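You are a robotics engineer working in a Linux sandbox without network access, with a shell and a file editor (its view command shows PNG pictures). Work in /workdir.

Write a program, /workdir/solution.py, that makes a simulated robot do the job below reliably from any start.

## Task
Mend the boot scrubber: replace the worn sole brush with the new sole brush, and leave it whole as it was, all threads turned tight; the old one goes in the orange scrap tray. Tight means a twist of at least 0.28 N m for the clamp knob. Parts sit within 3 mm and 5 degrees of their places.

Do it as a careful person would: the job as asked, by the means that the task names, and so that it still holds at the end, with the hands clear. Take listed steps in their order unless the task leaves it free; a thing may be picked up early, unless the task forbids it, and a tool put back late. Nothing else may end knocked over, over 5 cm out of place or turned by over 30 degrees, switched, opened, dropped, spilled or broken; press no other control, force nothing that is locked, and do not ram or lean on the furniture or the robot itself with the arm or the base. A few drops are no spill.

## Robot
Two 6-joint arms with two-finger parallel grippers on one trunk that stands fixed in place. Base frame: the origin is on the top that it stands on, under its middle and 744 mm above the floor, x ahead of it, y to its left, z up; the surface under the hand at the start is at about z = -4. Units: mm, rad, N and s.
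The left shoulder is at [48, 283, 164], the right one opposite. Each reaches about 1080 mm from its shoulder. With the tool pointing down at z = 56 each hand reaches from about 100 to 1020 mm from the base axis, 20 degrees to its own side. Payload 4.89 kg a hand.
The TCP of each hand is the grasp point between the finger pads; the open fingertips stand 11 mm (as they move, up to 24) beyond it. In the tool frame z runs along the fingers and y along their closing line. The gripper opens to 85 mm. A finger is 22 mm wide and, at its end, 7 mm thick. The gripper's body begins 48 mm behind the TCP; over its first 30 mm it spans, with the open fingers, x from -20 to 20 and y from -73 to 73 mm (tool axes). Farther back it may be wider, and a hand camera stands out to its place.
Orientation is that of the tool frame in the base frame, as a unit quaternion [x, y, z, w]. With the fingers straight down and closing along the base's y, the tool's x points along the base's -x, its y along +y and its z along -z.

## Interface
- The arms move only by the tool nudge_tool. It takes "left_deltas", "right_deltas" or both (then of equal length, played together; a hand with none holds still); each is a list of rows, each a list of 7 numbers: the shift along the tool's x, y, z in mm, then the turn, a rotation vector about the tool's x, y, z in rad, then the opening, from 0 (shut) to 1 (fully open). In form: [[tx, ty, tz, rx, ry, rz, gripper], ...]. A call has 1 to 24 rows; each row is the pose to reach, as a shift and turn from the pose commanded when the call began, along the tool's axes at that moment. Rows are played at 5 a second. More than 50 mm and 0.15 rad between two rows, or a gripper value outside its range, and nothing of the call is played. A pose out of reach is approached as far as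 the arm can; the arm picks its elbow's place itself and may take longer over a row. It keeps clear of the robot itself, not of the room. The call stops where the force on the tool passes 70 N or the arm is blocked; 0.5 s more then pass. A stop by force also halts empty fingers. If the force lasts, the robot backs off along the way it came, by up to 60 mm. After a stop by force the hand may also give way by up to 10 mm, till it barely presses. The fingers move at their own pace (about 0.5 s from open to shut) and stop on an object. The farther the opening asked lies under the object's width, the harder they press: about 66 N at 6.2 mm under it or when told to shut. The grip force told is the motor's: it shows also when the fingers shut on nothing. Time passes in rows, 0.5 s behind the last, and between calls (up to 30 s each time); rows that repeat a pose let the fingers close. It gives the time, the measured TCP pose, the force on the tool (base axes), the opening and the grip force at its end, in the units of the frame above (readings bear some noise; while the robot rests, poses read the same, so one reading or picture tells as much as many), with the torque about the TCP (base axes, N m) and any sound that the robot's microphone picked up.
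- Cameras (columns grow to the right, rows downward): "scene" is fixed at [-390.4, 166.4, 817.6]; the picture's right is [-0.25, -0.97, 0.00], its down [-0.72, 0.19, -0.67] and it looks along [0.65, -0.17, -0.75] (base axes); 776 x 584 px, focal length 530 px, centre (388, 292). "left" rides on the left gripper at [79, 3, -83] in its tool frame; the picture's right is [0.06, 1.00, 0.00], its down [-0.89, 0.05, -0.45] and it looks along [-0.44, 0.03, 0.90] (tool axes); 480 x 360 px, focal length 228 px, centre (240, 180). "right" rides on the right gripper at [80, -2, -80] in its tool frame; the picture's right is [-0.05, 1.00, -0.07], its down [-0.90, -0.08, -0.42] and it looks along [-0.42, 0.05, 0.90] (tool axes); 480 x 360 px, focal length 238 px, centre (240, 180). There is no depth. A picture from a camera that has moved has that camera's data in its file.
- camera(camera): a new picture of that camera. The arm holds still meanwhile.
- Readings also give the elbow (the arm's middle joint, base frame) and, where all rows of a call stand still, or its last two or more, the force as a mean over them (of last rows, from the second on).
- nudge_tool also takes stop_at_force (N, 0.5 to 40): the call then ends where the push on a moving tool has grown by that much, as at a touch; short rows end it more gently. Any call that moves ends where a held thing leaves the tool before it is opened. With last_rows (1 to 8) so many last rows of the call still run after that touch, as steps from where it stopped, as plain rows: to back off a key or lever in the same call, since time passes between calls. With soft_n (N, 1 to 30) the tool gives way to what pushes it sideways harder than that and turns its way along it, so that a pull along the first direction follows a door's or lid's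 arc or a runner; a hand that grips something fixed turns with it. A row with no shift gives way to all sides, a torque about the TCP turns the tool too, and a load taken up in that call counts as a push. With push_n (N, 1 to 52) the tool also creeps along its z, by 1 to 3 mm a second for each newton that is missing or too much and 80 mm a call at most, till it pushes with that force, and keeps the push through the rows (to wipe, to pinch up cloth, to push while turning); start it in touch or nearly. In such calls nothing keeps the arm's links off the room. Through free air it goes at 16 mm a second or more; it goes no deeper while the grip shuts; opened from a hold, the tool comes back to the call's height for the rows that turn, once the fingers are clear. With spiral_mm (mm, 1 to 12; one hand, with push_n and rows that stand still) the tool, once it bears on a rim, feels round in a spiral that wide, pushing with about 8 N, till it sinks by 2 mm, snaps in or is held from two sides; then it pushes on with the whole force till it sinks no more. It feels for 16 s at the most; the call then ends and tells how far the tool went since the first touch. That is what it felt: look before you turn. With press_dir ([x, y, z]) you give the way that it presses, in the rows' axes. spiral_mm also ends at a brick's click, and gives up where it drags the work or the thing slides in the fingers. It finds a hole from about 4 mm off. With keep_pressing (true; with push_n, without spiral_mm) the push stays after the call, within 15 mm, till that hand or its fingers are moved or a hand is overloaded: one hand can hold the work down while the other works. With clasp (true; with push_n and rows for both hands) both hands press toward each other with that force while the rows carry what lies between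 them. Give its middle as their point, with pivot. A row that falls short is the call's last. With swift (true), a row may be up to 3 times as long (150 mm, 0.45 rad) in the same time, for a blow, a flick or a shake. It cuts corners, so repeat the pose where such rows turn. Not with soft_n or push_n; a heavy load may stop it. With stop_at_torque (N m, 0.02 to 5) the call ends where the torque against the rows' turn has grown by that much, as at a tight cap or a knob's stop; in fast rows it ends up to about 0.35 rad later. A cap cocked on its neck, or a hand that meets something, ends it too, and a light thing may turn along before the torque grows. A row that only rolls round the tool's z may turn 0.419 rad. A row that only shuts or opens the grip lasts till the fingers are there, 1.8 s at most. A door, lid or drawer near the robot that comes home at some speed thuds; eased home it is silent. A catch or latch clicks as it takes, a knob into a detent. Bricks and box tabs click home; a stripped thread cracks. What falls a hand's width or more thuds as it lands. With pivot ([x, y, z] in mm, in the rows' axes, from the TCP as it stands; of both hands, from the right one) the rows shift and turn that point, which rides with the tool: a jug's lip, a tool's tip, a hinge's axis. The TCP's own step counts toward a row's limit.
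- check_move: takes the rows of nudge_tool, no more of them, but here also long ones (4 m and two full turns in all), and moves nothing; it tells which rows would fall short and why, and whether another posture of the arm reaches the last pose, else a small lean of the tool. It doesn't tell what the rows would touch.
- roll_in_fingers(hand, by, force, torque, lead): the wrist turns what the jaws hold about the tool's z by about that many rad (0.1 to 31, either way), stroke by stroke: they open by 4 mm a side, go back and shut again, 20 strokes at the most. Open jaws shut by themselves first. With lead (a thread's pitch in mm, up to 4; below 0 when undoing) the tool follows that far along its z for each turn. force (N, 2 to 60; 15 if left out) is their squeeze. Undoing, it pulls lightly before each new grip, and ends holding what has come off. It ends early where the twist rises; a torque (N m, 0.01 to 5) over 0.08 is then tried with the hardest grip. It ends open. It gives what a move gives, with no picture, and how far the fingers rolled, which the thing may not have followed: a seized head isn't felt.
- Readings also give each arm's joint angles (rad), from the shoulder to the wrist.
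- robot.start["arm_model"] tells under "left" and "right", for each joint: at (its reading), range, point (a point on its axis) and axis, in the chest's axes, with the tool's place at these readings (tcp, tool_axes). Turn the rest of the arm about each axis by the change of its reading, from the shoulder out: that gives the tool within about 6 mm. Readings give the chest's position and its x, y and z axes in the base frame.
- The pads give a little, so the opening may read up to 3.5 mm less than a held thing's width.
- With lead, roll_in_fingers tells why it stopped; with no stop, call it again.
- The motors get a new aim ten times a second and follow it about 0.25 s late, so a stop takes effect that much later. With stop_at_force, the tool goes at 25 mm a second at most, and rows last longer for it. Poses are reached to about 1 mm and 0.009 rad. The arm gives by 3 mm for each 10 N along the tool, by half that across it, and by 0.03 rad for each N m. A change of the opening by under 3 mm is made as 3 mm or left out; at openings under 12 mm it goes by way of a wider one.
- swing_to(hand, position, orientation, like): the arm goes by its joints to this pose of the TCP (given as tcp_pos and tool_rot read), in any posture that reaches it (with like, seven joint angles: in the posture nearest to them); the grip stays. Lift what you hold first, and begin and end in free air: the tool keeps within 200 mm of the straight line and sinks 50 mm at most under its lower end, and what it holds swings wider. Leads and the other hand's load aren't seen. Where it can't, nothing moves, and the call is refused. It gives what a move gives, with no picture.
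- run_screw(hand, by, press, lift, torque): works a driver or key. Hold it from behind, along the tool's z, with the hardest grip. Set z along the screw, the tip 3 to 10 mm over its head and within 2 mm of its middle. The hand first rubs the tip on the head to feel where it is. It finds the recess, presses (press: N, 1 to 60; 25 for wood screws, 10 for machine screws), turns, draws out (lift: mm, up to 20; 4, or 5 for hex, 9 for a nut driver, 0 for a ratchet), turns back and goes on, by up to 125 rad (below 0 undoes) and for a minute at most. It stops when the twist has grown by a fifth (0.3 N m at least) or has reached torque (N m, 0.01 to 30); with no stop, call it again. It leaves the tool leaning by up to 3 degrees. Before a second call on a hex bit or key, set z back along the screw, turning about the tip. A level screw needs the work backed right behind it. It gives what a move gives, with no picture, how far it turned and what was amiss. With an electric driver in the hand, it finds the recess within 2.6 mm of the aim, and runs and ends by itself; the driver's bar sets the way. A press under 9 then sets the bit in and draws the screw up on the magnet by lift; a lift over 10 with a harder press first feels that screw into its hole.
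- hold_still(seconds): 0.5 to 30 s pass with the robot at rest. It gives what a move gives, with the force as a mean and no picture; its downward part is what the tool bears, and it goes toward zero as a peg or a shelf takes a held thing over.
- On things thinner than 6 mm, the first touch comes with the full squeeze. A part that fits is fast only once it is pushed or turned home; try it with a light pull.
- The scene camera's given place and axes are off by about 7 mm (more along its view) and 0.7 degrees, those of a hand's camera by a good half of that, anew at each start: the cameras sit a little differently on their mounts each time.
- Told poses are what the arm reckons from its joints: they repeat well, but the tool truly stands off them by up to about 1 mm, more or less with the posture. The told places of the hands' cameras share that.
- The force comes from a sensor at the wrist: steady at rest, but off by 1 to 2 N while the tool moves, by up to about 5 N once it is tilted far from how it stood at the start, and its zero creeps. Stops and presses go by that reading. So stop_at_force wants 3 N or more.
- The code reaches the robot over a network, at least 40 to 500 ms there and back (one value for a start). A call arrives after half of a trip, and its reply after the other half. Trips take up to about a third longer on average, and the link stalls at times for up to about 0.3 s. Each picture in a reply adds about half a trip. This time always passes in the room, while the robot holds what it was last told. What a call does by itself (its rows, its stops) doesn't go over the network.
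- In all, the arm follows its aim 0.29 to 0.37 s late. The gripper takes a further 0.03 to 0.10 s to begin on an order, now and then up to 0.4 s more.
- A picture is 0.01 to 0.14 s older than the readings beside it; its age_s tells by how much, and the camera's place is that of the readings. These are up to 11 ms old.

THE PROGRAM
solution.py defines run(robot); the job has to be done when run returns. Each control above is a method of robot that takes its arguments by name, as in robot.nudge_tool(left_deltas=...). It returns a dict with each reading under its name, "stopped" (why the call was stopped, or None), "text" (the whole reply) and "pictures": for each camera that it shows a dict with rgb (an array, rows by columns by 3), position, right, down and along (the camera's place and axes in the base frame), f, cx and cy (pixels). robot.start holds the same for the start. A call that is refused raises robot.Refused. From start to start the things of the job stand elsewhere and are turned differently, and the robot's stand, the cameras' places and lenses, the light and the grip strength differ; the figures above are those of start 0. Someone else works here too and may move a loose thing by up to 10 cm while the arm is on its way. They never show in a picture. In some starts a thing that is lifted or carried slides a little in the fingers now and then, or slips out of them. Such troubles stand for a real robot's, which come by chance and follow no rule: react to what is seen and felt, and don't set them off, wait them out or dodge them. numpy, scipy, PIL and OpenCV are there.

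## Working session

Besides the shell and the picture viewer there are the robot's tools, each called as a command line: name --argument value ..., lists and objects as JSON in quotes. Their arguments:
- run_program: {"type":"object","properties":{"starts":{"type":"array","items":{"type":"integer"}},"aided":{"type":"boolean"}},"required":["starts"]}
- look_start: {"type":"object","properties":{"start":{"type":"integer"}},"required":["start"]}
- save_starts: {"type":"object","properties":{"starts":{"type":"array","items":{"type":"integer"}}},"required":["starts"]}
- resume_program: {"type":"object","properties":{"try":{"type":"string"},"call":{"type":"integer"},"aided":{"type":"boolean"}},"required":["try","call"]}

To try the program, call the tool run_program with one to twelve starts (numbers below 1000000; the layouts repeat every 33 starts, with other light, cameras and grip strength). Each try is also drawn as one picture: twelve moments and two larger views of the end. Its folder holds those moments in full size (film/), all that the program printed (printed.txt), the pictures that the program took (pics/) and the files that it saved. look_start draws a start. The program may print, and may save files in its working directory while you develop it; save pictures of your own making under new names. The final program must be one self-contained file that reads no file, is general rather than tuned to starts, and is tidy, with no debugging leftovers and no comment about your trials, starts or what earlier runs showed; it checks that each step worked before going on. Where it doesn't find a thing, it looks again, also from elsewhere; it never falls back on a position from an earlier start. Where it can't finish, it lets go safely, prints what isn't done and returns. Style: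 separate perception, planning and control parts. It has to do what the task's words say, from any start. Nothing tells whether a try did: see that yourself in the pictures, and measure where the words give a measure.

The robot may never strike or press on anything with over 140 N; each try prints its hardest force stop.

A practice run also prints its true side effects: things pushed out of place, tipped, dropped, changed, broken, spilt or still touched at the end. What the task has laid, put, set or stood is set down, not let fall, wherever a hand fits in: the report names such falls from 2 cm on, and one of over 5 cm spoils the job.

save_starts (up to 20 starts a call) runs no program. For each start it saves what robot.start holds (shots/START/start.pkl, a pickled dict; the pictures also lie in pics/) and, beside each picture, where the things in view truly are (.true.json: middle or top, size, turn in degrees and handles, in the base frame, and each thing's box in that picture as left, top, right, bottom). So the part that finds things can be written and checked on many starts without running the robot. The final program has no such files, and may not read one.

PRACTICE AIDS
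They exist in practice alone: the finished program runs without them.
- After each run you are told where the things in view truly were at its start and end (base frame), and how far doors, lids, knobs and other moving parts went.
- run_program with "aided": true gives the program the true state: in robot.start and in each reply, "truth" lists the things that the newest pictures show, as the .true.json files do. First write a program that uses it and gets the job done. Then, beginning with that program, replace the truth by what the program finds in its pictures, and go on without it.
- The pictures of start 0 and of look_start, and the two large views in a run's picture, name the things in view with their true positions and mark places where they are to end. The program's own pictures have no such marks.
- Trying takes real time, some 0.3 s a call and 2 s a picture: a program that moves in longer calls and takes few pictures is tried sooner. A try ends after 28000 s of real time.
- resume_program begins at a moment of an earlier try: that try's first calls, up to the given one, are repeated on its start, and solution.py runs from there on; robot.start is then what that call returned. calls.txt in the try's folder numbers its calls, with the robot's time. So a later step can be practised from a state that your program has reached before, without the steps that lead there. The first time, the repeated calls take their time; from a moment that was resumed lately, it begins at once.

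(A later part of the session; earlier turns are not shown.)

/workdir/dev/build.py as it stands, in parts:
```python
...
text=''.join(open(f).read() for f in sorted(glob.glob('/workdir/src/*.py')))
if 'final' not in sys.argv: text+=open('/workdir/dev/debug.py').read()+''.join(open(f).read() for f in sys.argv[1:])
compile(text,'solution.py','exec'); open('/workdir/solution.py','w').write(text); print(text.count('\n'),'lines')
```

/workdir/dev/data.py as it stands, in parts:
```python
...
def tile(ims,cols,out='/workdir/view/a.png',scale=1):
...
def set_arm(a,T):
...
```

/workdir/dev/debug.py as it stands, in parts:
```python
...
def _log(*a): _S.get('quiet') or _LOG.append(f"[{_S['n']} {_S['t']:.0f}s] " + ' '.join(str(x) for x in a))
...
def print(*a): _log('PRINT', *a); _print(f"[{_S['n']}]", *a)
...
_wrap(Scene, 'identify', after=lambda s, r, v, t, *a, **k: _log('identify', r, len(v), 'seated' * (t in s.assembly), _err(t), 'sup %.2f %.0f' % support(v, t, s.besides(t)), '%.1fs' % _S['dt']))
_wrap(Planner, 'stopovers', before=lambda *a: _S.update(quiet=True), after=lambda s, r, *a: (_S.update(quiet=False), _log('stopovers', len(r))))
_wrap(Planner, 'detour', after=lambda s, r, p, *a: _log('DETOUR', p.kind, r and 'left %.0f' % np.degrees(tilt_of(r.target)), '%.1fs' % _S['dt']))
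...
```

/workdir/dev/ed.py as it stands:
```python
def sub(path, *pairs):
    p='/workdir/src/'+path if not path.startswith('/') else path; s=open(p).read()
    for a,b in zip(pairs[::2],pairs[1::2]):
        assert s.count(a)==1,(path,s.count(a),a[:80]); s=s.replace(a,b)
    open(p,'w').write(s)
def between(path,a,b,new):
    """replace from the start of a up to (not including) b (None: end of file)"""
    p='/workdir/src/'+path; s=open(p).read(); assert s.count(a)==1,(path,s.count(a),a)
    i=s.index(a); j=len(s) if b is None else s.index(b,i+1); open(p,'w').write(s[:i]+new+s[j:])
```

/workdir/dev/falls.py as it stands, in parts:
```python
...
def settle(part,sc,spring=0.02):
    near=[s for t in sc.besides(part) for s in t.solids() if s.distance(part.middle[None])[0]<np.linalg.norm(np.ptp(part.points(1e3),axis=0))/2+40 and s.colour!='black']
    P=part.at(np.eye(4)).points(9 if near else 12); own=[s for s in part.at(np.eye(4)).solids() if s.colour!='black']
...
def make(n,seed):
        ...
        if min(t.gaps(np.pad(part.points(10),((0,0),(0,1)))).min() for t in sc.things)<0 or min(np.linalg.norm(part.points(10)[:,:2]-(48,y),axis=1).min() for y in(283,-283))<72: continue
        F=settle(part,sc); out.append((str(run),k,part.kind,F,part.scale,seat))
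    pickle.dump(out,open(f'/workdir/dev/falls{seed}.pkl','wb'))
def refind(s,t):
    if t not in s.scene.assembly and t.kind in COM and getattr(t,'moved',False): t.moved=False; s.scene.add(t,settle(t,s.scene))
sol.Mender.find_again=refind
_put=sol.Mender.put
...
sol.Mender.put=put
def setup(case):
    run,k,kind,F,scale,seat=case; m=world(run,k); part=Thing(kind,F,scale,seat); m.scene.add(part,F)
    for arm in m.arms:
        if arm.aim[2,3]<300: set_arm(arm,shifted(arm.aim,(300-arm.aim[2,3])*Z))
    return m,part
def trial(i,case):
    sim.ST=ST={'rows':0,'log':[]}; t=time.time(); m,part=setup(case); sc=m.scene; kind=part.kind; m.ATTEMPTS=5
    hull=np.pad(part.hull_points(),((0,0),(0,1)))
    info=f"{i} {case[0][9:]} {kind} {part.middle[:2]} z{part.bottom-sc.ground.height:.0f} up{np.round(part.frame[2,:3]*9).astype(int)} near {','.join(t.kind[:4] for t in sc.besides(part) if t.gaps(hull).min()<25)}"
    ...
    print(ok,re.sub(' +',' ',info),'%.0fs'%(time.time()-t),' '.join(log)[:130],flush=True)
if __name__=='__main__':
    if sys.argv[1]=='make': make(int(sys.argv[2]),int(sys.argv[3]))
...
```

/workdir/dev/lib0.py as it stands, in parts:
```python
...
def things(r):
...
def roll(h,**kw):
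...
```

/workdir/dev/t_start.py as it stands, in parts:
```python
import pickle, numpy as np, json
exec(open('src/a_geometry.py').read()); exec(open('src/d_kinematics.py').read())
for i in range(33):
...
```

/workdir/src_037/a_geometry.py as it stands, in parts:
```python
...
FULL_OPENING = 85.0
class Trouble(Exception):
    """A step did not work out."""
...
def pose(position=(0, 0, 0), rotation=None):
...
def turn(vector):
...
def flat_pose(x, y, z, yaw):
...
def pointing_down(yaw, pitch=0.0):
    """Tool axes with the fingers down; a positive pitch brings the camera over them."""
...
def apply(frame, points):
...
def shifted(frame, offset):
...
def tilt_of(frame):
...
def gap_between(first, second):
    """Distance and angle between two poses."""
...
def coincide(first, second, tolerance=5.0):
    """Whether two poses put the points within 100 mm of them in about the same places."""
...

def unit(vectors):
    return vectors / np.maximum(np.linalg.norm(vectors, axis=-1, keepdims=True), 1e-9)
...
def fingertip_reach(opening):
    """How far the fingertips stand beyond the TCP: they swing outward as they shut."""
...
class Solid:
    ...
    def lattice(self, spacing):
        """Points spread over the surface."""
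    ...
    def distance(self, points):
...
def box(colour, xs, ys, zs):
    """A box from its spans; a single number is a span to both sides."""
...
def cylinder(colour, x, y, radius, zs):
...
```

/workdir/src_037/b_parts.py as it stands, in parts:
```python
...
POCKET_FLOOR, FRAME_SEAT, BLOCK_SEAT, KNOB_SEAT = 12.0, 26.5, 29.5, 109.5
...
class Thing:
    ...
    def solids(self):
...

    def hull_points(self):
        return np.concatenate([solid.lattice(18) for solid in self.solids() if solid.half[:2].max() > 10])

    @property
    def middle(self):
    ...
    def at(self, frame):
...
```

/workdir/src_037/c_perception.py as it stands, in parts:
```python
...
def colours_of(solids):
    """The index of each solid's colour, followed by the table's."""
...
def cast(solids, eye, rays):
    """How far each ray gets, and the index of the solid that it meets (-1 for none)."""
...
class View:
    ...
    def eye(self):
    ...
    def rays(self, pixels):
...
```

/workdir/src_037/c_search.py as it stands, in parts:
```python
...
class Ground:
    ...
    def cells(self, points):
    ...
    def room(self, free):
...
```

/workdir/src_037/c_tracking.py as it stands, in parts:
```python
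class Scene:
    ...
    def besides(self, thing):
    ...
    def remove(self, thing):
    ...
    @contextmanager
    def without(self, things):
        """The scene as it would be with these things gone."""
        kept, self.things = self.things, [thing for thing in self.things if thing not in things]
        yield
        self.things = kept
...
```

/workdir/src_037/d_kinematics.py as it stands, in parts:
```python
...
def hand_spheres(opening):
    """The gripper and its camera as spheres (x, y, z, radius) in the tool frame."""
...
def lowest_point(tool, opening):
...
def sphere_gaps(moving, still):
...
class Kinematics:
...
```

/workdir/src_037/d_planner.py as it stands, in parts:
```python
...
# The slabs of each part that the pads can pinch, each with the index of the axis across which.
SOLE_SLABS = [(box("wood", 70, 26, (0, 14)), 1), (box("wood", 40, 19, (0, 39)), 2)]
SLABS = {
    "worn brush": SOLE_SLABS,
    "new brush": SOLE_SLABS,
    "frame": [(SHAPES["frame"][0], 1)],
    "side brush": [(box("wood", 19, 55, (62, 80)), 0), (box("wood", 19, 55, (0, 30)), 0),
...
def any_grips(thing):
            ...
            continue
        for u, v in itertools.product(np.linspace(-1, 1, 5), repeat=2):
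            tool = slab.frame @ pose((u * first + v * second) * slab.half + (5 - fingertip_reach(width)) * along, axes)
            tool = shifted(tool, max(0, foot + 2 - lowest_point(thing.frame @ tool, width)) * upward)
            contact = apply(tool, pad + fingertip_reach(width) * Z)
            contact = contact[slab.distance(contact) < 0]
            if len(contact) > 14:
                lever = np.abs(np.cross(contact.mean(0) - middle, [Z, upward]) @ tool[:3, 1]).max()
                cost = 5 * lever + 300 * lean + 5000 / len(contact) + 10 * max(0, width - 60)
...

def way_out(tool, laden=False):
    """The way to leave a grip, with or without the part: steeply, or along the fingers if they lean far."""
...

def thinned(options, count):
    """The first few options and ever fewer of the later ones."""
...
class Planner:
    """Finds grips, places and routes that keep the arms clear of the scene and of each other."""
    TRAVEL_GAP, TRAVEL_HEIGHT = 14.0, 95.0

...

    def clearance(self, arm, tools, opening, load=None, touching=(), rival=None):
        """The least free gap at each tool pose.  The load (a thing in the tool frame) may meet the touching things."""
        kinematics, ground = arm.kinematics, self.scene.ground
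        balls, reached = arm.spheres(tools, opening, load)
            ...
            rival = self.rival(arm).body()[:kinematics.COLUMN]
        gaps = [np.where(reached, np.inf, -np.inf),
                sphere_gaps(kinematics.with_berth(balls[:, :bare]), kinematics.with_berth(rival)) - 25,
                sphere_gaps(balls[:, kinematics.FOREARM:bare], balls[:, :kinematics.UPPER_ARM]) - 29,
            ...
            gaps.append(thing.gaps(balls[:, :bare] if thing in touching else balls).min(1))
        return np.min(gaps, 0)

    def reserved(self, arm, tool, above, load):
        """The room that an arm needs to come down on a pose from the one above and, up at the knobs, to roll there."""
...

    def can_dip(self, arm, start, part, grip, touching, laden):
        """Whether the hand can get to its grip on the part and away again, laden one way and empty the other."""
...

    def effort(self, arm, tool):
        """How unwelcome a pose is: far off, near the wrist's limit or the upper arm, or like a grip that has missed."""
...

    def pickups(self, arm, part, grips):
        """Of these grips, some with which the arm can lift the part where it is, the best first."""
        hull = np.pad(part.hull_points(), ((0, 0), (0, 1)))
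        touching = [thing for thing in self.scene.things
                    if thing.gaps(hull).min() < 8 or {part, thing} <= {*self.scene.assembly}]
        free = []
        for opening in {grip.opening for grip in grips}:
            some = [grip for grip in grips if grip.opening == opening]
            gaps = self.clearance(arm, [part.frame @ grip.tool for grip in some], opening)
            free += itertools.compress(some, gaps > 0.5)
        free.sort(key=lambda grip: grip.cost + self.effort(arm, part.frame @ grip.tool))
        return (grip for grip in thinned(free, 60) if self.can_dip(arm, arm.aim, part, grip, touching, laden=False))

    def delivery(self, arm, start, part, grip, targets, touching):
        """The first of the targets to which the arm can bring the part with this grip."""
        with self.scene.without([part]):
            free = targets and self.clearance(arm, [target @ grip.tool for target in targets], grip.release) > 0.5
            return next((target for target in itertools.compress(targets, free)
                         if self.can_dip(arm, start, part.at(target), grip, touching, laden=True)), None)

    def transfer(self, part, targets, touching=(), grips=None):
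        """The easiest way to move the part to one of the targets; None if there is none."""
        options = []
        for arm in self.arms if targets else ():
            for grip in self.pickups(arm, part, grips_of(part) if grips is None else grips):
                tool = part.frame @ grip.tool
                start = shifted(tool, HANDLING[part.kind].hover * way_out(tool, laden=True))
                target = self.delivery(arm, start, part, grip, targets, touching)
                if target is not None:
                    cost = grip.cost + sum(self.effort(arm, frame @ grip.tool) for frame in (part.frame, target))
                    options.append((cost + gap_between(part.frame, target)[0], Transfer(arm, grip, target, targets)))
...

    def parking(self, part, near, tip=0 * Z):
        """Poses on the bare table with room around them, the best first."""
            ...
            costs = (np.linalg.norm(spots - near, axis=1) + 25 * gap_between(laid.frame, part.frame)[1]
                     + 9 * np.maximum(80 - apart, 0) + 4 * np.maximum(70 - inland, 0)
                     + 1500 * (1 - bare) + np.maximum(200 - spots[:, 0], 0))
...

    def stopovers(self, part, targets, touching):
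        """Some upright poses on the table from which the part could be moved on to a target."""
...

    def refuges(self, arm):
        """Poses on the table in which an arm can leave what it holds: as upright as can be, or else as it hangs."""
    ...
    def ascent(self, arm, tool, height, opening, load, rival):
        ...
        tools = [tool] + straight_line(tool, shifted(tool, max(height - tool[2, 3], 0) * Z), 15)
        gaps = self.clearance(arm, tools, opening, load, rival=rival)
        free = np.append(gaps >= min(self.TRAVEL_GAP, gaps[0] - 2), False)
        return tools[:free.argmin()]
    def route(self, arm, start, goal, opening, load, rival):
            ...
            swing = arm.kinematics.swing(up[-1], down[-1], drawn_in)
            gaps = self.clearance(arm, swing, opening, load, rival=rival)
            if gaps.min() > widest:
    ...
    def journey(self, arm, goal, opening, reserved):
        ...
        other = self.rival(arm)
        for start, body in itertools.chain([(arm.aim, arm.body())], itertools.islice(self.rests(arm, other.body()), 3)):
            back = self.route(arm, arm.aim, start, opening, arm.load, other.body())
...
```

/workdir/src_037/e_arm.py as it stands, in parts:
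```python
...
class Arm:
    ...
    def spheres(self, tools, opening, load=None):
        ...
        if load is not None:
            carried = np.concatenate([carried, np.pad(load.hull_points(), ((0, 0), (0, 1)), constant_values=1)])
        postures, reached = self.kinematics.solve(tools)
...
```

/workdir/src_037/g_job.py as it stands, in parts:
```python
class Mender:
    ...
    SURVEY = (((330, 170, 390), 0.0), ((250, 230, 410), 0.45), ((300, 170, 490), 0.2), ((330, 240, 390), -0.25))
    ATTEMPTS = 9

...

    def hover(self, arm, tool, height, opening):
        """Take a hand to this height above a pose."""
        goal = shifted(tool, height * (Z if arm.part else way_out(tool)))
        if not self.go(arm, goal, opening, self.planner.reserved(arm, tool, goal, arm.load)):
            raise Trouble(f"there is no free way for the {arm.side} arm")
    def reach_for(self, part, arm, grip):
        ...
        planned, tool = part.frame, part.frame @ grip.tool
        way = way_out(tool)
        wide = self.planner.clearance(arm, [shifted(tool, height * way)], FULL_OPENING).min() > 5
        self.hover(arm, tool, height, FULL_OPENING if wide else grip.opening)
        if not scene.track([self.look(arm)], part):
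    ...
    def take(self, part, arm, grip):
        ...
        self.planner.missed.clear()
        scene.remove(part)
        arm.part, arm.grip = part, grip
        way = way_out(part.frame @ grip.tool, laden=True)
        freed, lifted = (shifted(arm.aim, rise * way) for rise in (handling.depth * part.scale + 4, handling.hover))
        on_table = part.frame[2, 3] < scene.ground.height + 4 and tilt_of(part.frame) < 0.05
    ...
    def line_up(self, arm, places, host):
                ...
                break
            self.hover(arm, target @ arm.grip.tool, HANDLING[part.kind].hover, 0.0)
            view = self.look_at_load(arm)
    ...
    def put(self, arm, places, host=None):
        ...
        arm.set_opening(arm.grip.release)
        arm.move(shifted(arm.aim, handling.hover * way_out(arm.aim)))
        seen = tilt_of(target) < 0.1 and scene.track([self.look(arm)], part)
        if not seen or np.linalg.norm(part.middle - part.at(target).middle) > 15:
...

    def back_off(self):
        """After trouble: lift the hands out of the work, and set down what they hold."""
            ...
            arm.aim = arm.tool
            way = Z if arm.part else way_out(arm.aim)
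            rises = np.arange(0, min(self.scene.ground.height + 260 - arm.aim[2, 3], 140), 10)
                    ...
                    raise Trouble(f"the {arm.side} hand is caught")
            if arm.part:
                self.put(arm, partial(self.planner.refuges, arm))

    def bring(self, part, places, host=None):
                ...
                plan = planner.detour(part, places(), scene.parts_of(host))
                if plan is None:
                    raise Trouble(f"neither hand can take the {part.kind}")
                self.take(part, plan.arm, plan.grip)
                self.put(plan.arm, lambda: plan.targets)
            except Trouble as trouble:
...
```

```bash
cd /workdir && pkill -f dev/falls.py; cp /tmp/falls1.txt /tmp/falls1_old.txt; cp /tmp/falls2.txt /tmp/falls2_old.txt; python3 - <<'EOF'
import sys; sys.path.insert(0,'dev')
from ed import *
sub('c_tracking.py','''    def without(self, things):
        """The scene as it would be with these things gone."""
        kept, self.things = self.things, [thing for thing in self.things if thing not in things]
''','''    def without(self, things, instead=()):
        """The scene as it would be with these things gone, and others there instead."""
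        kept, self.things = self.things, [thing for thing in self.things if thing not in things] + list(instead)
''')
sub('d_planner.py','''SOLE_SLABS = [(box("wood", 70, 26, (0, 14)), 1), (box("wood", 40, 19, (0, 39)), 2)]
SLABS = {
    "worn brush": SOLE_SLABS,
    "new brush": SOLE_SLABS,
''','''SOLE_SLABS = [(box("wood", 80, 26, (0, 14)), 1), (box("wood", 55, 19, (0, 39)), 2)]
SLABS = {
    "worn brush": SOLE_SLABS,
    "new brush": SOLE_SLABS,
''',
'''        for u, v in itertools.product(np.linspace(-1, 1, 5), repeat=2):
            tool = slab.frame @ pose((u * first + v * second) * slab.half + (5 - fingertip_reach(width)) * along, axes)
''','''        spots = (np.linspace(-edge, edge, 3 + int(edge.max() / 7)) for edge in (first * slab.half, second * slab.half))
        for u, v in itertools.product(*spots):
            tool = slab.frame @ pose(u + v + (5 - fingertip_reach(width)) * along, axes)
''')
between('d_planner.py','def way_out(tool, laden=False):','def thinned(','''def grips_for(part, tip, grips):
    """Those of the grips with which the part can be put on the table, turned from upright by the tip."""
    laid = part.laid(np.zeros(3), turn(tip)).frame
    return [grip for grip in grips
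            if (laid @ grip.tool)[2, 2] < -0.3 and lowest_point(laid @ grip.tool, grip.width) > 0.5]


def tips_of(part):
    """Turns from upright in which a part is better off than it lies now, the best first; last the one that it has."""
    tilt = tilt_of(part.frame)
    axis = unit(np.cross(part.frame[2, :3], Z)) if tilt < 2.8 else X
    tips = [angle * axis for angle in np.arange(0, max(tilt - 0.8, 0.1), 0.17)]
    if part.kind == "side brush":
        tips = [tip for tip in tips if abs(tip[0]) < 0.8 and abs(tip[1]) < 0.3]
        if tilt > 0.3 and abs(part.frame[2, 1]) < 0.9:
            tips += [np.pi / 2 * X, -np.pi / 2 * X]
    return tips + [tilt * axis]


''')
between('d_planner.py','    def can_dip(','    def effort(','''    def way_out(self, arm, tool, opening, length):
        """The way for an empty hand to leave a grip, steeply or else along its fingers; and whether that is free."""
        ways = unit(Z - tool[2, 1] * tool[:3, 1]), -tool[:3, 2]
        gaps = [min(self.clearance(arm, ray(tool, way, length), opening).min(), 1) for way in ways]
        return ways[np.argmax(gaps)], max(gaps) > 0.5

    def way_up(self, part):
        """The way in which a part can be lifted with the least scraping on its neighbours."""
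        def scraping(way):
            hulls = np.array([part.hull() + np.append(rise * way, 0) for rise in range(0, 120, 8)])
            gaps = np.min([thing.gaps(hulls).min(1) for thing in self.scene.besides(part)], 0)
            return max(min(gaps[0], 5) - gaps.min(), 1) - way[2]

        slants = [unit(Z + run * turn(k * np.pi / 4 * Z) @ X) for run in (0.4, 1.2) for k in range(8)]
        return Z if part in self.scene.assembly or scraping(Z) == 0 else min([Z] + slants, key=scraping)

    def can_dip(self, arm, start, part, grip, touching, lift=None):
        """Whether the hand can take the part away along the lift or, with none, bring it down and leave it."""
        tool, load, hover = part.frame @ grip.tool, part.at(inverse(grip.tool)), HANDLING[part.kind].hover
        bringing = lift is None
        laden, opening = ray(tool, Z if bringing else lift, hover), grip.release if bringing else grip.opening
        with self.scene.without([part]):
            if self.clearance(arm, laden, grip.width, load, [part, *touching]).min() < 0.5:
                return False
        with self.scene.without([part], [part]):
            way, free = self.way_out(arm, tool, opening, hover)
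        above = laden[-1] if bringing else shifted(tool, hover * way)
        return bool(free and any(self.rests(self.rival(arm), self.reserved(arm, tool, above, load)))
                    and self.route(arm, start, above, opening, load if bringing else None, None))

''')
between('d_planner.py','    def pickups(','    def parking(','''    def pickups(self, arm, part, grips):
        """Of these grips, some with which the arm can lift the part where it is, the best first."""
        free, lift = [], self.way_up(part)
        for opening in {grip.opening for grip in grips}:
            for some in itertools.batched((grip for grip in grips if grip.opening == opening), 200):
                gaps = self.clearance(arm, [part.frame @ grip.tool for grip in some], opening)
                free += itertools.compress(some, gaps > 0.5)
        free.sort(key=lambda grip: grip.cost + self.effort(arm, part.frame @ grip.tool))
        return (grip for grip in thinned(free, 60) if self.can_dip(arm, arm.aim, part, grip, self.scene.things, lift))

    def delivery(self, arm, start, part, grip, targets, touching):
        """The first of the targets to which the arm can bring the part with this grip."""
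        with self.scene.without([part]):
            free = targets and self.clearance(arm, [target @ grip.tool for target in targets], grip.release) > 0.5
            return next((target for target in itertools.compress(targets, free)
                         if self.can_dip(arm, start, part.at(target), grip, touching)), None)

    def transfer(self, part, targets, touching=(), grips=None):
        """The easiest way to move the part to one of the targets; None if there is none."""
        options, lifted = [], shifted(part.frame, HANDLING[part.kind].hover * self.way_up(part))
        for arm in self.arms if targets else ():
            for grip in self.pickups(arm, part, grips_of(part) if grips is None else grips):
                target = self.delivery(arm, lifted @ grip.tool, part, grip, targets, touching)
                if target is not None:
                    cost = grip.cost + sum(self.effort(arm, frame @ grip.tool) for frame in (part.frame, target))
                    options.append((cost + gap_between(part.frame, target)[0], Transfer(arm, grip, target, targets)))
                    break
        return min(options, key=lambda option: option[0])[1] if options else None

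''')
between('d_planner.py','    def stopovers(','    def refuges(','''    def leads_on(self, part, targets, touching):
        """Whether a part could be moved on from where it is: to a target if it is upright, or else to lie better."""
        if tilt_of(part.frame) < 0.1:
            return self.transfer(part, targets, touching) is not None
        grips = any_grips(part)
        return any(any(self.pickups(arm, part, grips_for(part, tip, grips)))
                   for tip in tips_of(part)[-2::-1] for arm in self.arms)

    def detour(self, part, targets, touching):
        """A move with any grip that leaves the part on the table, as upright as can be and handy for the next move."""
        grips = any_grips(part)
        for tip in tips_of(part):
            usable = grips_for(part, tip, grips)
            places = usable and self.parking(part, part.frame[:3, 3], tip)
            while plan := self.transfer(part, places, grips=usable):
                moved = part.at(plan.target)
                with self.scene.without([part], [moved]):
                    if self.leads_on(moved, targets, touching):
                        return plan
                places = [place for place in places if not coincide(place, plan.target, 120)]
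        return None

''')
sub('d_planner.py','''for some in itertools.batched((grip for grip in grips if grip.opening == opening), 200):
                gaps = self.clearance(arm, [part.frame @ grip.tool for grip in some], opening)
                free += itertools.compress(some, gaps > 0.5)
''','''some = [grip for grip in grips if grip.opening == opening]
            gaps = self.clearance(arm, [part.frame @ grip.tool for grip in some], opening)
            free += itertools.compress(some, gaps > 0.5)
''',
'''            if len(contact) > 14:
''','''            hand[:, :3] = apply(thing.frame @ tool, spheres[:, :3])
            if len(contact) > 14 and thing.gaps(hand).min() > 0.5:
''',
'''        spots = (np.lin''','''        spheres = hand_spheres(min(width + 13, FULL_OPENING))
        hand = spheres.copy()
        spots = (np.lin''')
sub('a_geometry.py','''def unit(vectors):''','''def ray(frame, way, length):
    """Poses from this one on along a way."""
    return [shifted(frame, run * way) for run in np.linspace(0, length, 9)]


def unit(vectors):''')
sub('b_parts.py','''    def hull_points(self):
        return np.concatenate([solid.lattice(18) for solid in self.solids() if solid.half[:2].max() > 10])
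''','''    def hull(self):
        """Small spheres spread over the surface."""
        points = np.concatenate([solid.lattice(18) for solid in self.solids() if solid.half[:2].max() > 10])
        return np.pad(points, ((0, 0), (0, 1)), constant_values=1)
''')
sub('e_arm.py','np.pad(load.hull_points(), ((0, 0), (0, 1)), constant_values=1)','load.hull()')
sub('g_job.py','''    def hover(self, arm, tool, height, opening):
        """Take a hand to this height above a pose."""
        goal = shifted(tool, height * (Z if arm.part else way_out(tool)))
''','''    def hover(self, arm, tool, offset, opening):
        """Take a hand to this offset above a pose."""
        goal = shifted(tool, offset)
''','''        way = way_out(tool)
''','''        way, _ = self.planner.way_out(arm, tool, grip.opening, height)
''','self.hover(arm, tool, height, FULL','self.hover(arm, tool, height * way, FULL',
'''        scene.remove(part)
        arm.part, arm.grip = part, grip
        way = way_out(part.frame @ grip.tool, laden=True)
''','''        way = self.planner.way_up(part)
        scene.remove(part)
        arm.part, arm.grip = part, grip
''','HANDLING[part.kind].hover, 0.0)','HANDLING[part.kind].hover * Z, 0.0)',
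'''        arm.move(shifted(arm.aim, handling.hover * way_out(arm.aim)))
''','''        arm.move(shifted(arm.aim, handling.hover * self.planner.way_out(arm, tool, arm.opening, handling.hover)[0]))
''','way = Z if arm.part else way_out(arm.aim)','way = Z if arm.part else self.planner.way_out(arm, arm.aim, arm.width, 140)[0]')
sub('/workdir/dev/falls.py',"np.pad(part.hull_points(),((0,0),(0,1)))","part.hull()")
sub('/workdir/dev/debug.py',"'stopovers', before","'leads_on', before","_log('stopovers', len(r))","_log('leads_on', r)")
EOF
cat > dev/fr.sh <<'EOF'
#!/bin/bash
# fr.sh FROM TO : rerun the cases that failed in /tmp/falls{1,2}FROM.txt into /tmp/falls{1,2}TO.txt (FROM=all: every case)
export OMP_NUM_THREADS=1 OPENBLAS_NUM_THREADS=1; cd /workdir
for s in ${3:-1 2}; do ids=$([ $1 = all ] || (grep FAIL /tmp/falls$s$1.txt | awk '{print $2}'; echo x)); python3 dev/falls.py run $s $ids > /tmp/falls$s$2.txt 2>&1 & done; wait
for s in ${3:-1 2}; do grep $([ $1 = all ] && echo "-v ^OK" || echo .) /tmp/falls$s$2.txt | sed "s/^/$s:/"'; s/\[neither hand can take/NOGRIP/; s/ could.*//; s/\[ has not stayed as it/>/g; s/ brush//; s/\[A clamp.*//' | cut -c1-140; done
EOF
chmod +x dev/fr.sh; dev/fr.sh _old _b
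```

```text
1:FAIL 1 118 side [ 142. -190.] z0 up[-9 0 0] near base 57s si:l659 [there is no free way  
1:FAIL 4 99 side [246. 223.] z-0 up[6 0 7] near leaf,base,fram 133s NOGRIP 
1:FAIL 6 36 side [171. -3.] z-0 up[-9 0 0] near base,worn,fram 5s NOGRIP 
2:OK 3 30 side [ 77. 142.] z-0 up[ 0 0 -9] near base 11s si:l207 > si:r100
2:FAIL 4 30 knob [283. 26.] z-1 up[0 8 5] near base,new ,fram 9s NOGRIP 
2:FAIL 9 24 worn [217. -49.] z-0 up[0 0 9] near base 9s NOGRIP 
2:OK 10 109 side [ 212. -103.] z-0 up[-4 0 -8] near base,fram 7s si:r315 > si:r591 si:r
2:OK 15 1002 knob [322. 62.] z-0 up[ 0 0 -9] near  6s kn:l367 > kn:l266 > kn:l (5.6) 
2:FAIL 17 109 worn [279. 21.] z-0 up[0 0 9] near base,tray 9s NOGRIP 
2:FAIL 21 23 worn [198. 67.] z41 up[ 2 -1 -9] near base 257s NOGRIP 
2:FAIL 22 1010 side [197. -4.] z0 up[ 0 0 -9] near base,fram,side 22s si:l241 > si:l605 [there is no free way  si:r383 [there is no free way
2:OK 23 30 side [183. 384.] z-0 up[ 0 0 -9] near mast 16s si:l634 > si:r602 si:r
2:OK 34 23 side [140. 111.] z-0 up[ 0 0 -9] near base,new ,fram 9s si:l354 > si:l368 si:l
2:FAIL 53 99 side [ 679. -243.] z-0 up[-6 0 7] near  10s NOGRIP 
2:OK 64 1009 new [257. 35.] z-0 up[0 5 7] near base 6s ne:r616 ne:r
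2:OK 69 106 side [266. 40.] z14 up[-8 -5 0] near base,worn,fram 4s si:l459 si:l
2:FAIL 71 103 worn [245. 54.] z-0 up[0 9 0] near base 75s wo:r99 > wo:l [there is no free way  wo:l [there is no free way  wo:l100 [there is
2:FAIL 72 36 side [647. 55.] z-0 up[ 0 0 -9] near  6s NOGRIP 
2:FAIL 80 125 side [607. 243.] z-0 up[-6 0 7] near  9s NOGRIP 
```

```bash
cd /workdir && cat > dev/fv.py <<'EOF'
"""Draws made-up resting poses: fv.py seed:index ..."""
import sys; sys.path.insert(0,'/workdir/dev')
from falls import *
def draw(m,part,label,size=300,span=520):
    sc=m.scene; c=part.middle; eye=c+np.array([-330,120,1000.]); a=unit(c-eye); r=unit(np.cross(a,X)); d=np.cross(a,r)
    u=(np.arange(size)/size-0.5)*span/1060; rays=unit(a+u[None,:,None]*r+u[:,None,None]*d)
    S=[s for t in sc.things for s in t.solids()]+[cylinder('robot',48,y,72,(0,200)) for y in(283,-283)]
    t,k=cast(S,eye,rays); tg=(sc.ground.height-eye[2])/rays[...,2]; k[tg<t]=-1; t=np.minimum(t,tg); P=eye+rays*t[...,None]
    n=unit(np.cross(np.gradient(P,axis=0),np.gradient(P,axis=1))); im=(PAL[colours_of(S)[k]]*0.85+30)*(0.55+0.45*np.abs(n@unit(np.array([.3,.4,1]))))[...,None]
    im[(k<0)&~sc.ground.top[sc.ground.cells(P)]]=90; im=im.astype(np.uint8).copy(); cv2.putText(im,label,(4,16),0,0.5,(255,0,0),1); return im
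if __name__=='__main__':
    ims=[]
    for a in sys.argv[1:]:
        s,i=a.split(':'); ims.append(draw(*setup(pickle.load(open(f'/workdir/dev/falls{s}.pkl','rb'))[int(i)]),a))
    tile(ims,4)
EOF
python3 dev/fv.py 1:1 1:4 1:6 2:4 2:9 2:17 2:21 2:22 2:53 2:71 2:72 2:80
cat > dev/fj.py <<'EOF'
"""Why a journey fails in a made-up case."""
import sys; sys.path.insert(0,'/workdir/dev')
from falls import *
J=sol.Planner.journey
def journey(s,arm,goal,opening,reserved):
    r=J(s,arm,goal,opening,reserved)
    if r is None:
        o=s.rival(arm); print(' NOWAY',arm.side,'load'*bool(arm.part),arm.aim[:3,3],goal[:3,3],goal[:3,2]*10,'other',o.aim[:3,3],'start',why(s,arm,[arm.aim],opening,arm.load),'goal',why(s,arm,[goal],opening,arm.load),'o',why(s,o,[o.aim],o.opening),'plain',bool(s.route(arm,arm.aim,goal,opening,arm.load,None)),
          [(bool(s.route(o,o.aim,rest,o.opening,None,arm.body())),bool(s.route(arm,arm.aim,goal,opening,arm.load,w))) for rest,w in list(s.rests(o,reserved))[:3]]); raise SystemExit
    return r
sol.Planner.journey=journey
for a in sys.argv[1:]:
    s,i=a.split(':')
    try: trial(i,pickle.load(open(f'/workdir/dev/falls{s}.pkl','rb'))[int(i)])
    except SystemExit: pass
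EOF
python3 dev/fj.py 1:1 2:22 2:71
```

```text
 NOWAY left load [ 204. -214.  142.] [ 256. -262.  243.] [ 0. -7. -7.] other [ 140. -709.  400.] start {} goal {} o {} plain True [(False, True), (False, False), (False, True)]
 NOWAY left  [168.  52. 259.] [168.  83. 258.] [-0. -5. -9.] other [ 140. -709.  400.] start {} goal {} o {} plain True [(True, False), (False, True), (False, False)]
 NOWAY left  [354. 360. 400.] [ 350. -181.  125.] [  1.   2. -10.] other [ 545. -281.  154.] start {} goal {} o {'wall': -29.1} plain True [(False, True), (False, True), (False, True)]
```

View /workdir/view/a.png

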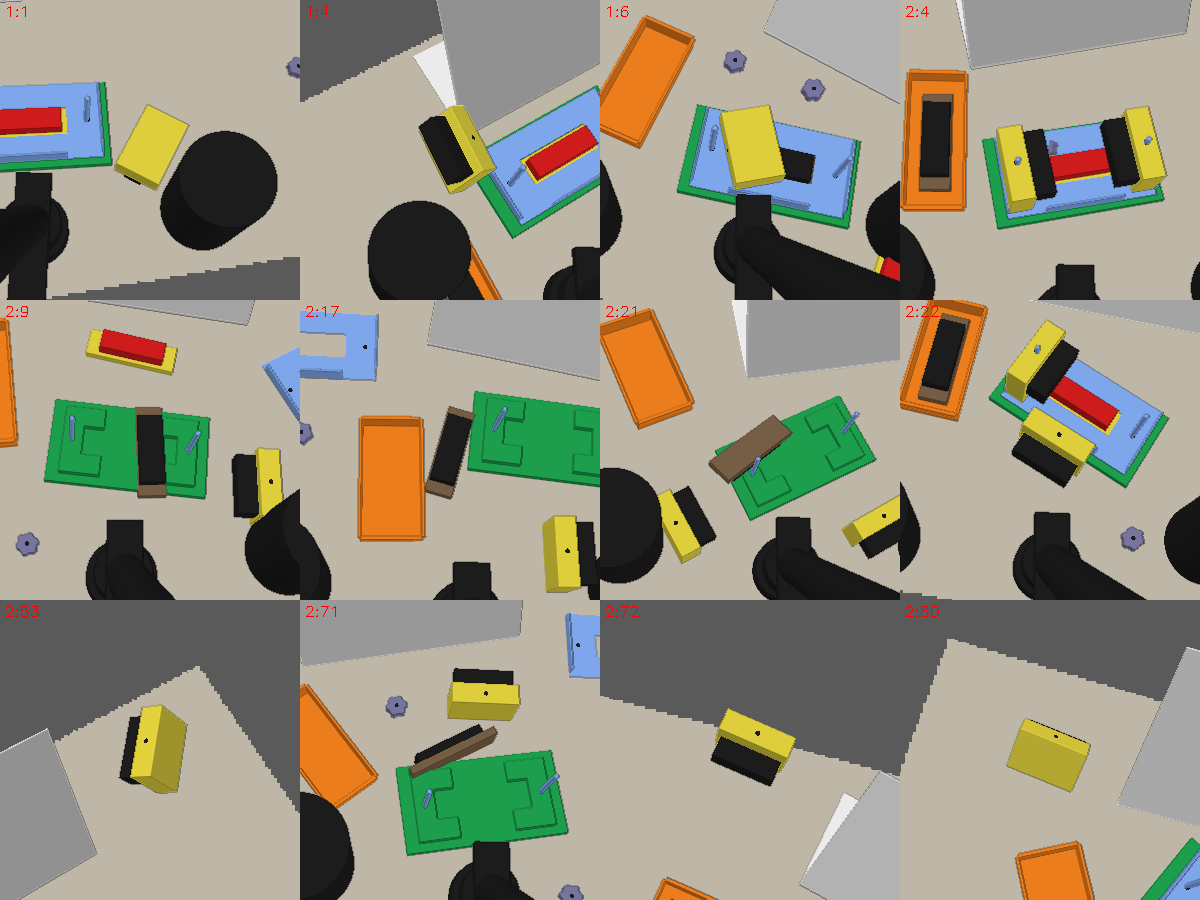

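```bash
cd /workdir && python3 - <<'EOF'
import sys; sys.path.insert(0,'dev')
from ed import *
sub('/workdir/dev/falls.py',"s.distance(part.middle[None])[0]<","s.distance(np.array([[*part.middle[:2],z] for z in range(0,200,20)])).min()<",
"F=settle(part,sc); out.append(","F=settle(part,sc)\n        if not sc.ground.top[sc.ground.cells(part.at(F).points(40))].all(): continue\n        out.append(")
sub('/workdir/dev/fj.py',"; raise SystemExit","""
        for rest,body in s.rests(arm,o.body()): print('    back',rest[:3,3],bool(s.route(arm,arm.aim,rest,opening,arm.load,o.body())),[(int(bool(s.route(o,o.aim,r2,o.opening,None,body))),int(bool(s.route(arm,rest,goal,opening,arm.load,w)))) for r2,w in list(s.rests(o,reserved))[:7]]); break
        print('    now',s.clearance(arm,[arm.aim],opening,arm.load,rival=o.body()),[int(bool(s.route(arm,arm.aim,rest,opening,arm.load,o.body()))) for rest,_ in s.rests(arm,o.body())]); raise SystemExit""")
EOF
python3 dev/fj.py 1:1 2:22; export OMP_NUM_THREADS=1 OPENBLAS_NUM_THREADS=1; for s in 3 4; do python3 dev/falls.py make 70 $s & done; wait
```

```text
 NOWAY left load [ 204. -214.  142.] [ 256. -262.  243.] [ 0. -7. -7.] other [ 140. -709.  400.] start {} goal {} o {} plain True [(False, True), (False, False), (False, True)]
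    back [354. 360. 400.] False [(1, 1), (1, 1), (1, 1), (1, 1), (1, 1), (1, 1), (1, 1)]
    now [-24.] [0, 0, 0, 0, 0, 0, 0, 0, 0, 0, 0, 0, 0, 0, 0, 0, 0, 0]
 NOWAY left  [168.  52. 259.] [168.  83. 258.] [-0. -5. -9.] other [ 140. -709.  400.] start {} goal {} o {} plain True [(True, False), (False, True), (False, False)]
    back [354. 360. 400.] False [(1, 1), (1, 1), (1, 1), (1, 1), (1, 1), (1, 1), (1, 1)]
    now [-29.] [0, 0, 0, 0, 0, 0, 0, 0, 0, 0, 0, 0, 0, 0, 0, 0, 0, 0]
```

```bash
cd /workdir && python3 - <<'EOF'
import sys; sys.path.insert(0,'dev')
from ed import *
sub('d_planner.py','''touching=(), rival=None):
        """The least free gap at each tool pose.  The load (a thing in the tool frame) may meet the touching things."""
''','''touching=(), rival=None, leaving=False):
        """The least free gap at each tool pose.

        The load (a thing in the tool frame) may meet the touching things.  An arm that
        is leaving the first pose may stay as close to a thing as it already is there.
        """
''','''        gaps = [np.where(reached, np.inf, -np.inf),
                sphere_gaps(kin''','''        gaps = [sphere_gaps(kin''',
'''        return np.min(gaps, 0)
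''','''        gaps = [gap - leaving * min(gap[0] - 2, 0) for gap in gaps]
        return np.where(reached, np.min(gaps, 0), -np.inf)
''','gaps = self.clearance(arm, swing, opening, load, rival=rival)','gaps = self.clearance(arm, swing, opening, load, rival=rival, leaving=True)',
'''        gaps = self.clearance(arm, tools, opening, load, rival=rival)
        free = np.append(gaps >= min(self.TRAVEL_GAP, gaps[0] - 2), False)''','''        gaps = self.clearance(arm, tools, opening, load, rival=rival, leaving=True)
        free = np.append(gaps >= min(self.TRAVEL_GAP, gaps[0] - 2), False)''',
'self.reserved(arm, tool, above, load)','self.reserved(arm, tool, hover, load)',
'4 * np.maximum(70 - inland, 0)','3 * np.maximum(130 - inland, 0)',
'''    def way_up(self''','''    def retreat(self, arm):
        """The pose to which a hand can back out of the work."""
        length = np.clip(self.scene.ground.height + 260 - arm.aim[2, 3], 0, 140)
        tools = ray(arm.aim, Z if arm.part else self.way_out(arm, arm.aim, arm.width + 8, length)[0], length)
        free = np.append(self.clearance(arm, tools, arm.width, leaving=True)[1:] > -8, False)
        return tools[free.argmin()]

    def way_up(self''')
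between('d_planner.py','    def reserved(','    def way_out(','''    def reserved(self, arm, tool, length, load):
        """The room that an arm needs to come to a pose and leave it by this length; up at the knobs, also to roll."""
        rolls = np.arange(1, 6) * np.pi / 3 if tool[2, 3] > self.scene.ground.height + KNOB_SEAT else [0]
        dips = [shifted(tool, length * way) for way in (0 * Z, Z, -tool[:3, 2])]
        turns = [tool @ flat_pose(0, 0, 0, roll) for roll in rolls]
        bodies = *arm.spheres(dips, FULL_OPENING, load)[0], *arm.spheres(turns, FULL_OPENING)[0]
        return np.concatenate([Kinematics.with_berth(body) for body in bodies])

''')
sub('g_job.py','''    def hover(self, arm, tool, offset, opening):
        """Take a hand to this offset above a pose."""
        goal = shifted(tool, offset)
        if not self.go(arm, goal, opening, self.planner.reserved(arm, tool, goal, arm.load)):
''','''    def hover(self, arm, tool, height, opening, way=Z):
        """Take a hand to this height above a pose."""
        if not self.go(arm, shifted(tool, height * way), opening, self.planner.reserved(arm, tool, height, arm.load)):
''','self.hover(arm, tool, height * way, FULL_OPENING if wide else grip.opening)','self.hover(arm, tool, height, FULL_OPENING if wide else grip.opening, way)',
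'HANDLING[part.kind].hover * Z, 0.0)','HANDLING[part.kind].hover, 0.0)')
between('g_job.py','            way = Z if arm.part else','            if arm.part:\n                self.put','''            goal = self.planner.retreat(arm)
            if not coincide(goal, arm.aim, 10):
                if arm.part is None:
                    arm.set_opening(max(arm.opening, min(arm.width + 8, FULL_OPENING)))
                with suppress(OutOfReach):
                    if arm.move(goal, stride=5, stop_at_force=30):
                        raise Trouble(f"the {arm.side} hand is caught")
''')
EOF
dev/fr.sh _b _c | grep -v '^1:FAIL [46] \|^2:FAIL [49] '
```

```text
1:OK 1 118 side [ 142. -190.] z0 up[-9 0 0] near base 9s si:l659 > si:r
1:OK 4 99 side [246. 223.] z-0 up[6 0 7] near leaf,base,fram 3s si:l
2:FAIL 17 109 worn [279. 21.] z-0 up[0 0 9] near base,tray 10s NOGRIP 
2:FAIL 21 23 worn [198. 67.] z41 up[ 2 -1 -9] near base 499s NOGRIP 
2:OK 22 1010 side [197. -4.] z0 up[ 0 0 -9] near base,fram,side 10s si:l241 > si:r383 si:r
2:FAIL 53 99 side [ 679. -243.] z-0 up[-6 0 7] near  10s NOGRIP 
2:OK 71 103 worn [245. 54.] z-0 up[0 9 0] near base 4s wo:r164 > wo:l
2:FAIL 72 36 side [647. 55.] z-0 up[ 0 0 -9] near  6s NOGRIP 
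2:FAIL 80 125 side [607. 243.] z-0 up[-6 0 7] near  9s NOGRIP 
```

```bash
cd /workdir && (dev/fr.sh all _a "3 4" > /tmp/out34.txt 2>&1 &) ; sleep 570; wc -l /tmp/falls[34]_a.txt
```

```text
   60 /tmp/falls3_a.txt
   70 /tmp/falls4_a.txt
  130 total
```

```bash
cd /workdir && sleep 120; cat /tmp/falls[34]_a.txt | awk '{print $1,$4}' | sort | uniq -c | tr '\n' ' '; echo; cat /tmp/out34.txt; grep -h "^OK" /tmp/falls[34]_a.txt | grep "no free\|neither\|cannot" | cut -c1-170; python3 dev/fv.py $(awk -F'[: ]' '{print $1":"$3}' /tmp/out34.txt)
```

```text
      4 FAIL new       3 FAIL side       1 FAIL worn      21 OK frame      22 OK knob      26 OK new      50 OK side      13 OK worn 
3:FAIL 20 109 new [ 309. -224.] z16 up[-3 -8 3] near base 47s ne:r100 [there is no free way  ne:r200 [there is no free way  ne:r100 [there i
3:FAIL 23 109 worn [ 288. -160.] z11 up[ 1 3 -9] near base 216s NOGRIP 
3:FAIL 28 99 new [ 195. -327.] z-0 up[0 0 9] near mast,fram 12s NOGRIP 
3:FAIL 32 23 side [151. -2.] z45 up[ 9 0 -2] near mast,base,new ,fram 45s si:l207 > si:r317 [there is no free way  si:r317 [there is no free
3:FAIL 60 121 new [163. -77.] z10 up[0 8 3] near base 192s NOGRIP 
3:FAIL 63 1011 side [ 616. -308.] z-0 up[-9 0 0] near  4s NOGRIP 
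4:FAIL 15 1000 new [ 334. -237.] z10 up[-6 6 4] near base 47s ne:r100 [there is no free way  ne:r100 [there is no free way  ne:r100 [there i
4:FAIL 27 31 side [293. -50.] z54 up[-6 -1 -7] near base,new ,fram 105s si:l440 > si:l335 [there is no free way  si:l335 [there is no free w
```

View /workdir/view/a.png

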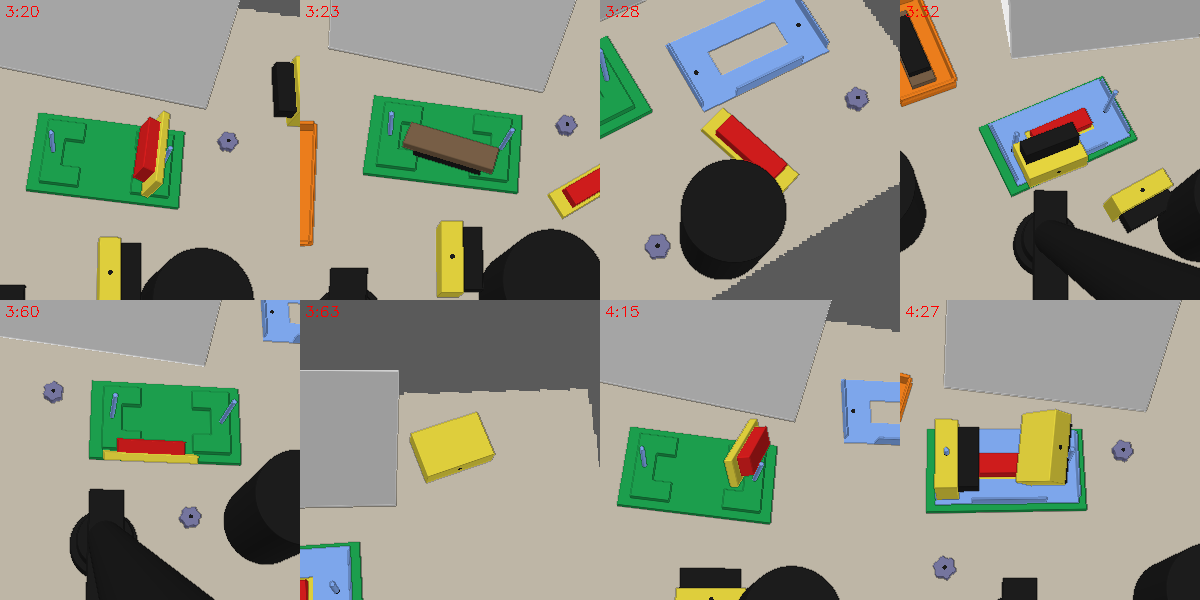

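```bash
cd /workdir && export OMP_NUM_THREADS=1; (python3 dev/fj.py 3:20 3:32 > /tmp/j1.txt &) ; python3 dev/fj.py 4:15 4:27 | cut -c1-260; cut -c1-260 /tmp/j1.txt
```

```text
 NOWAY right  [ 111. -125.  400.] [ 365. -348.   90.] [-1. 10. -3.] other [ 249. -434.  300.] start {} goal {} o {'reach': -99.0} plain True [(False, True), (False, True), (False, True)]
    back [ 383. -354.  600.] False [(0, 1), (0, 1), (0, 1), (0, 1), (0, 1), (0, 1), (0, 1)]
    now [4.] [0, 0, 1]
 NOWAY left  [ 305. -306.  256.] [ 262. -380.  179.] [  1.   2. -10.] other [-140. -644.  400.] start {} goal {} o {} plain True [(False, True), (False, True), (False, True)]
    back [354. 360. 400.] True [(0, 1), (0, 0), (0, 1), (0, 1)]
    now [30.] [1, 1, 1, 1, 1, 1, 1, 1, 1, 1, 1, 1, 1, 1, 1, 1, 1, 1]
 NOWAY right  [ 112. -125.  400.] [ 347. -131.   97.] [-5. -8. -2.] other [ 251. -436.  300.] start {} goal {} o {'reach': -99.0} plain True [(False, True), (False, True), (False, True)]
    back [ 111. -124.  400.] True [(0, 1), (0, 1), (0, 1), (0, 1), (0, 1), (0, 1), (0, 1)]
    now [4.] [1, 0, 0, 1]
 NOWAY right  [ 354. -360.  400.] [ 91. 241. 212.] [ -0.  -3. -10.] other [ 42. 205. 258.] start {} goal {} o {} plain True [(False, True)]
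    back [ 354. -360.  400.] True [(0, 1)]
    now [30.] [1, 1, 1, 1, 1, 1, 1, 1, 1, 1, 1, 1, 1, 1, 1, 1, 1, 1]
```

```bash
cd /workdir && python3 - <<'EOF'
import sys; sys.path.insert(0,'dev')
from ed import *
sub('d_planner.py','''        return np.where(reached, np.min(gaps, 0), -np.inf)
''','''        return np.where(reached | leaving & (np.cumsum(reached) == 0), np.min(gaps, 0), -np.inf)
''','''is leaving the first pose may stay as close to a thing as it already is there.''','''is leaving the first pose may stay as close to a thing or a limit as it is there.''',
'''        return bool(free and any(self.rests(self.rival(arm), self.reserved(arm, tool, hover, load)))
                    and self.route(arm, start, above, opening, load if bringing else None, None))
''','''        reserved = self.reserved(arm, tool, hover, load)
        return bool(free and any(self.rests(self.rival(arm), reserved))
                    and self.route(arm, start, above, opening, load if bringing else None, None)
                    and (bringing or self.journey(arm, above, opening, reserved)))
''','itertools.islice(self.rests(arm, other.body()), 3)','itertools.islice(self.rests(arm, other.body()), 5)')
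between('d_planner.py','    def detour(','    def refuges(','''    def detour(self, part, targets, touching):
        """A move with any grip that leaves the part on the table, as upright as can be and handy for the next move."""
        grips, plans = any_grips(part), []
        for tip in tips_of(part):
            usable = grips_for(part, tip, grips)
            places = usable and self.parking(part, part.frame[:3, 3], tip)
            while len(plans) < 12 and (plan := self.transfer(part, places, grips=usable)):
                moved = part.at(plan.target)
                with self.scene.without([part], [moved]):
                    if self.leads_on(moved, targets, touching):
                        return plan
                plans.append(plan)
                places = [place for place in places if not coincide(place, plan.target, 150)]
        return next((plan for plan in plans if not coincide(plan.target, part.frame, 80)), None)

    def elbow_room(self, part):
        """The gaps from a part to each thing that it could slide into, to the arms' bases and to the table's edge."""
        ground, hull = self.scene.ground, part.hull() + (0, 0, 6, 0)
        gaps = [thing.gaps(hull, 120.0).min() for thing in self.scene.things]
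        gaps += [sphere_gaps(hull, arm.body()[:Kinematics.COLUMN]) for arm in self.arms]
        return np.minimum(gaps + [ground.room(ground.top)[ground.cells(hull)].min() - 20], 120)

    def shove(self, part):
        """An arm and the poses between which its shut fingers can push the part toward more room; or None."""
        pushes = []
        with self.scene.without([part]):
            least = np.minimum(self.elbow_room(part) - 1, 2)
            for way in (turn(yaw * Z) @ X for yaw in np.arange(16) * np.pi / 8):
                rooms = np.array([self.elbow_room(part.at(frame)) for frame in ray(part.frame, way, self.SHOVE)])
                steps = np.append((rooms > least).all(1), False).argmin() - 1
                if steps > 1:
                    pushes.append((np.log(np.maximum(rooms[steps], 0) + 30).sum(), way, steps * self.SHOVE / 8))
        for _, way, length in sorted(pushes, key=lambda push: -push[0]):
            for share, arm, yaw, pitch in itertools.product((0.2, 0.7), self.arms, range(8), (0, 0.4, -0.4)):
                behind = np.append(part.middle[:2], part.bottom + 2 * share * (part.middle[2] - part.bottom)) - 300 * way
                rotation = pointing_down(yaw * np.pi / 4, pitch)
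                reach = min(cast(part.solids(), behind + rise * Z, way)[0] for rise in range(0, 120, 5))
                start = pose(behind + (reach - 22) * way - fingertip_reach(0) * rotation[:, 2], rotation)
                with self.scene.without([part]):
                    free = self.clearance(arm, ray(start, way, length + 10), 0.0).min() > 1
                if free and self.clearance(arm, ray(start, Z, self.SHOVE), 0.0).min() > 1:
                    if self.journey(arm, shifted(start, self.SHOVE * Z), 0.0, self.reserved(arm, start, self.SHOVE, None)):
                        return arm, start, shifted(start, (length + 10) * way)
        return None

''')
sub('d_planner.py','TRAVEL_GAP, TRAVEL_HEIGHT = 14.0, 95.0','TRAVEL_GAP, TRAVEL_HEIGHT, SHOVE = 14.0, 95.0, 80.0')
sub('g_job.py','''                if plan is None:
                    raise Trouble(f"neither hand can take the {part.kind}")
''','''                if plan is None:
                    self.shove(part)
                    raise Trouble(f"neither hand could take the {part.kind} where it lay")
''','''    def back_off(self):''','''    def shove(self, part):
        """Push a loose part gently toward more room, if there is a way to."""
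        push = None if part in self.scene.assembly else self.planner.shove(part)
        if push:
            arm, start, end = push
            self.hover(arm, start, self.planner.SHOVE, 0.0)
            if not arm.move(start, stride=5, stop_at_force=7):
                arm.move(end, stride=5, stop_at_force=HANDLING[part.kind].weight + 4)
                arm.move(start)
            self.scene.remove(part)

    def back_off(self):''','ATTEMPTS = 9','ATTEMPTS = 12')
sub('/workdir/dev/falls.py',"def setup(case):","""_sh=sol.Planner.shove
def sh(s,part):
    r=_sh(s,part)
    if r:
        d=(r[2]-r[1])[:3,3]; part.pending=d-10*unit(d); sim.ST['log'].append('PUSH%s'%np.round(d[:2]))
    return r
sol.Planner.shove=sh
def setup(case):""","def refind(s,t):\n","def refind(s,t):\n    if getattr(t,'pending',None) is not None: t.frame=shifted(t.frame,t.pending); t.pending=None; t.moved=True\n","m.ATTEMPTS=5","m.ATTEMPTS=7",
"if arm.aim[2,3]<300: set_arm(arm,shifted(arm.aim,(300-arm.aim[2,3])*Z))","set_arm(arm,m.planner.retreat(arm))")
EOF
sed -i 's/s\/\\\[neither hand can take\/NOGRIP\//s\/\\[neither hand could ta\/NG\/g/' dev/fr.sh; timeout 560 dev/fr.sh _a _b "3 4"
```

```text
3:OK 20 109 new [ 309. -224.] z16 up[-3 -8 3] near base 4s ne:r100
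3:OK 23 109 worn [ 288. -160.] z11 up[ 1 3 -9] near base 42s wo:l168 > wo:r76 > wo:r111 > wo:l
3:OK 28 99 new [ 195. -327.] z-0 up[0 0 9] near mast,fram 10s PUSH[-34.  83.] NG ne:r100
3:OK 32 23 side [151. -2.] z45 up[ 9 0 -2] near mast,base,new ,fram 111s si:l207 > si:r296 > si:l
3:OK 60 121 new [163. -77.] z10 up[0 8 3] near base 40s ne:l175 > ne:l95 > ne:l
3:OK 63 1011 side [ 616. -308.] z-0 up[-9 0 0] near  10s PUSH[-64. -64.] NG PUSH[-83. -34.] NG si:r662 > si:r381 si:r
4:OK 15 1000 new [ 334. -237.] z10 up[-6 6 4] near base 4s ne:r100
4:OK 27 31 side [293. -50.] z54 up[-6 -1 -7] near base,new ,fram 143s si:l440 > si:l128 > si:l100
```

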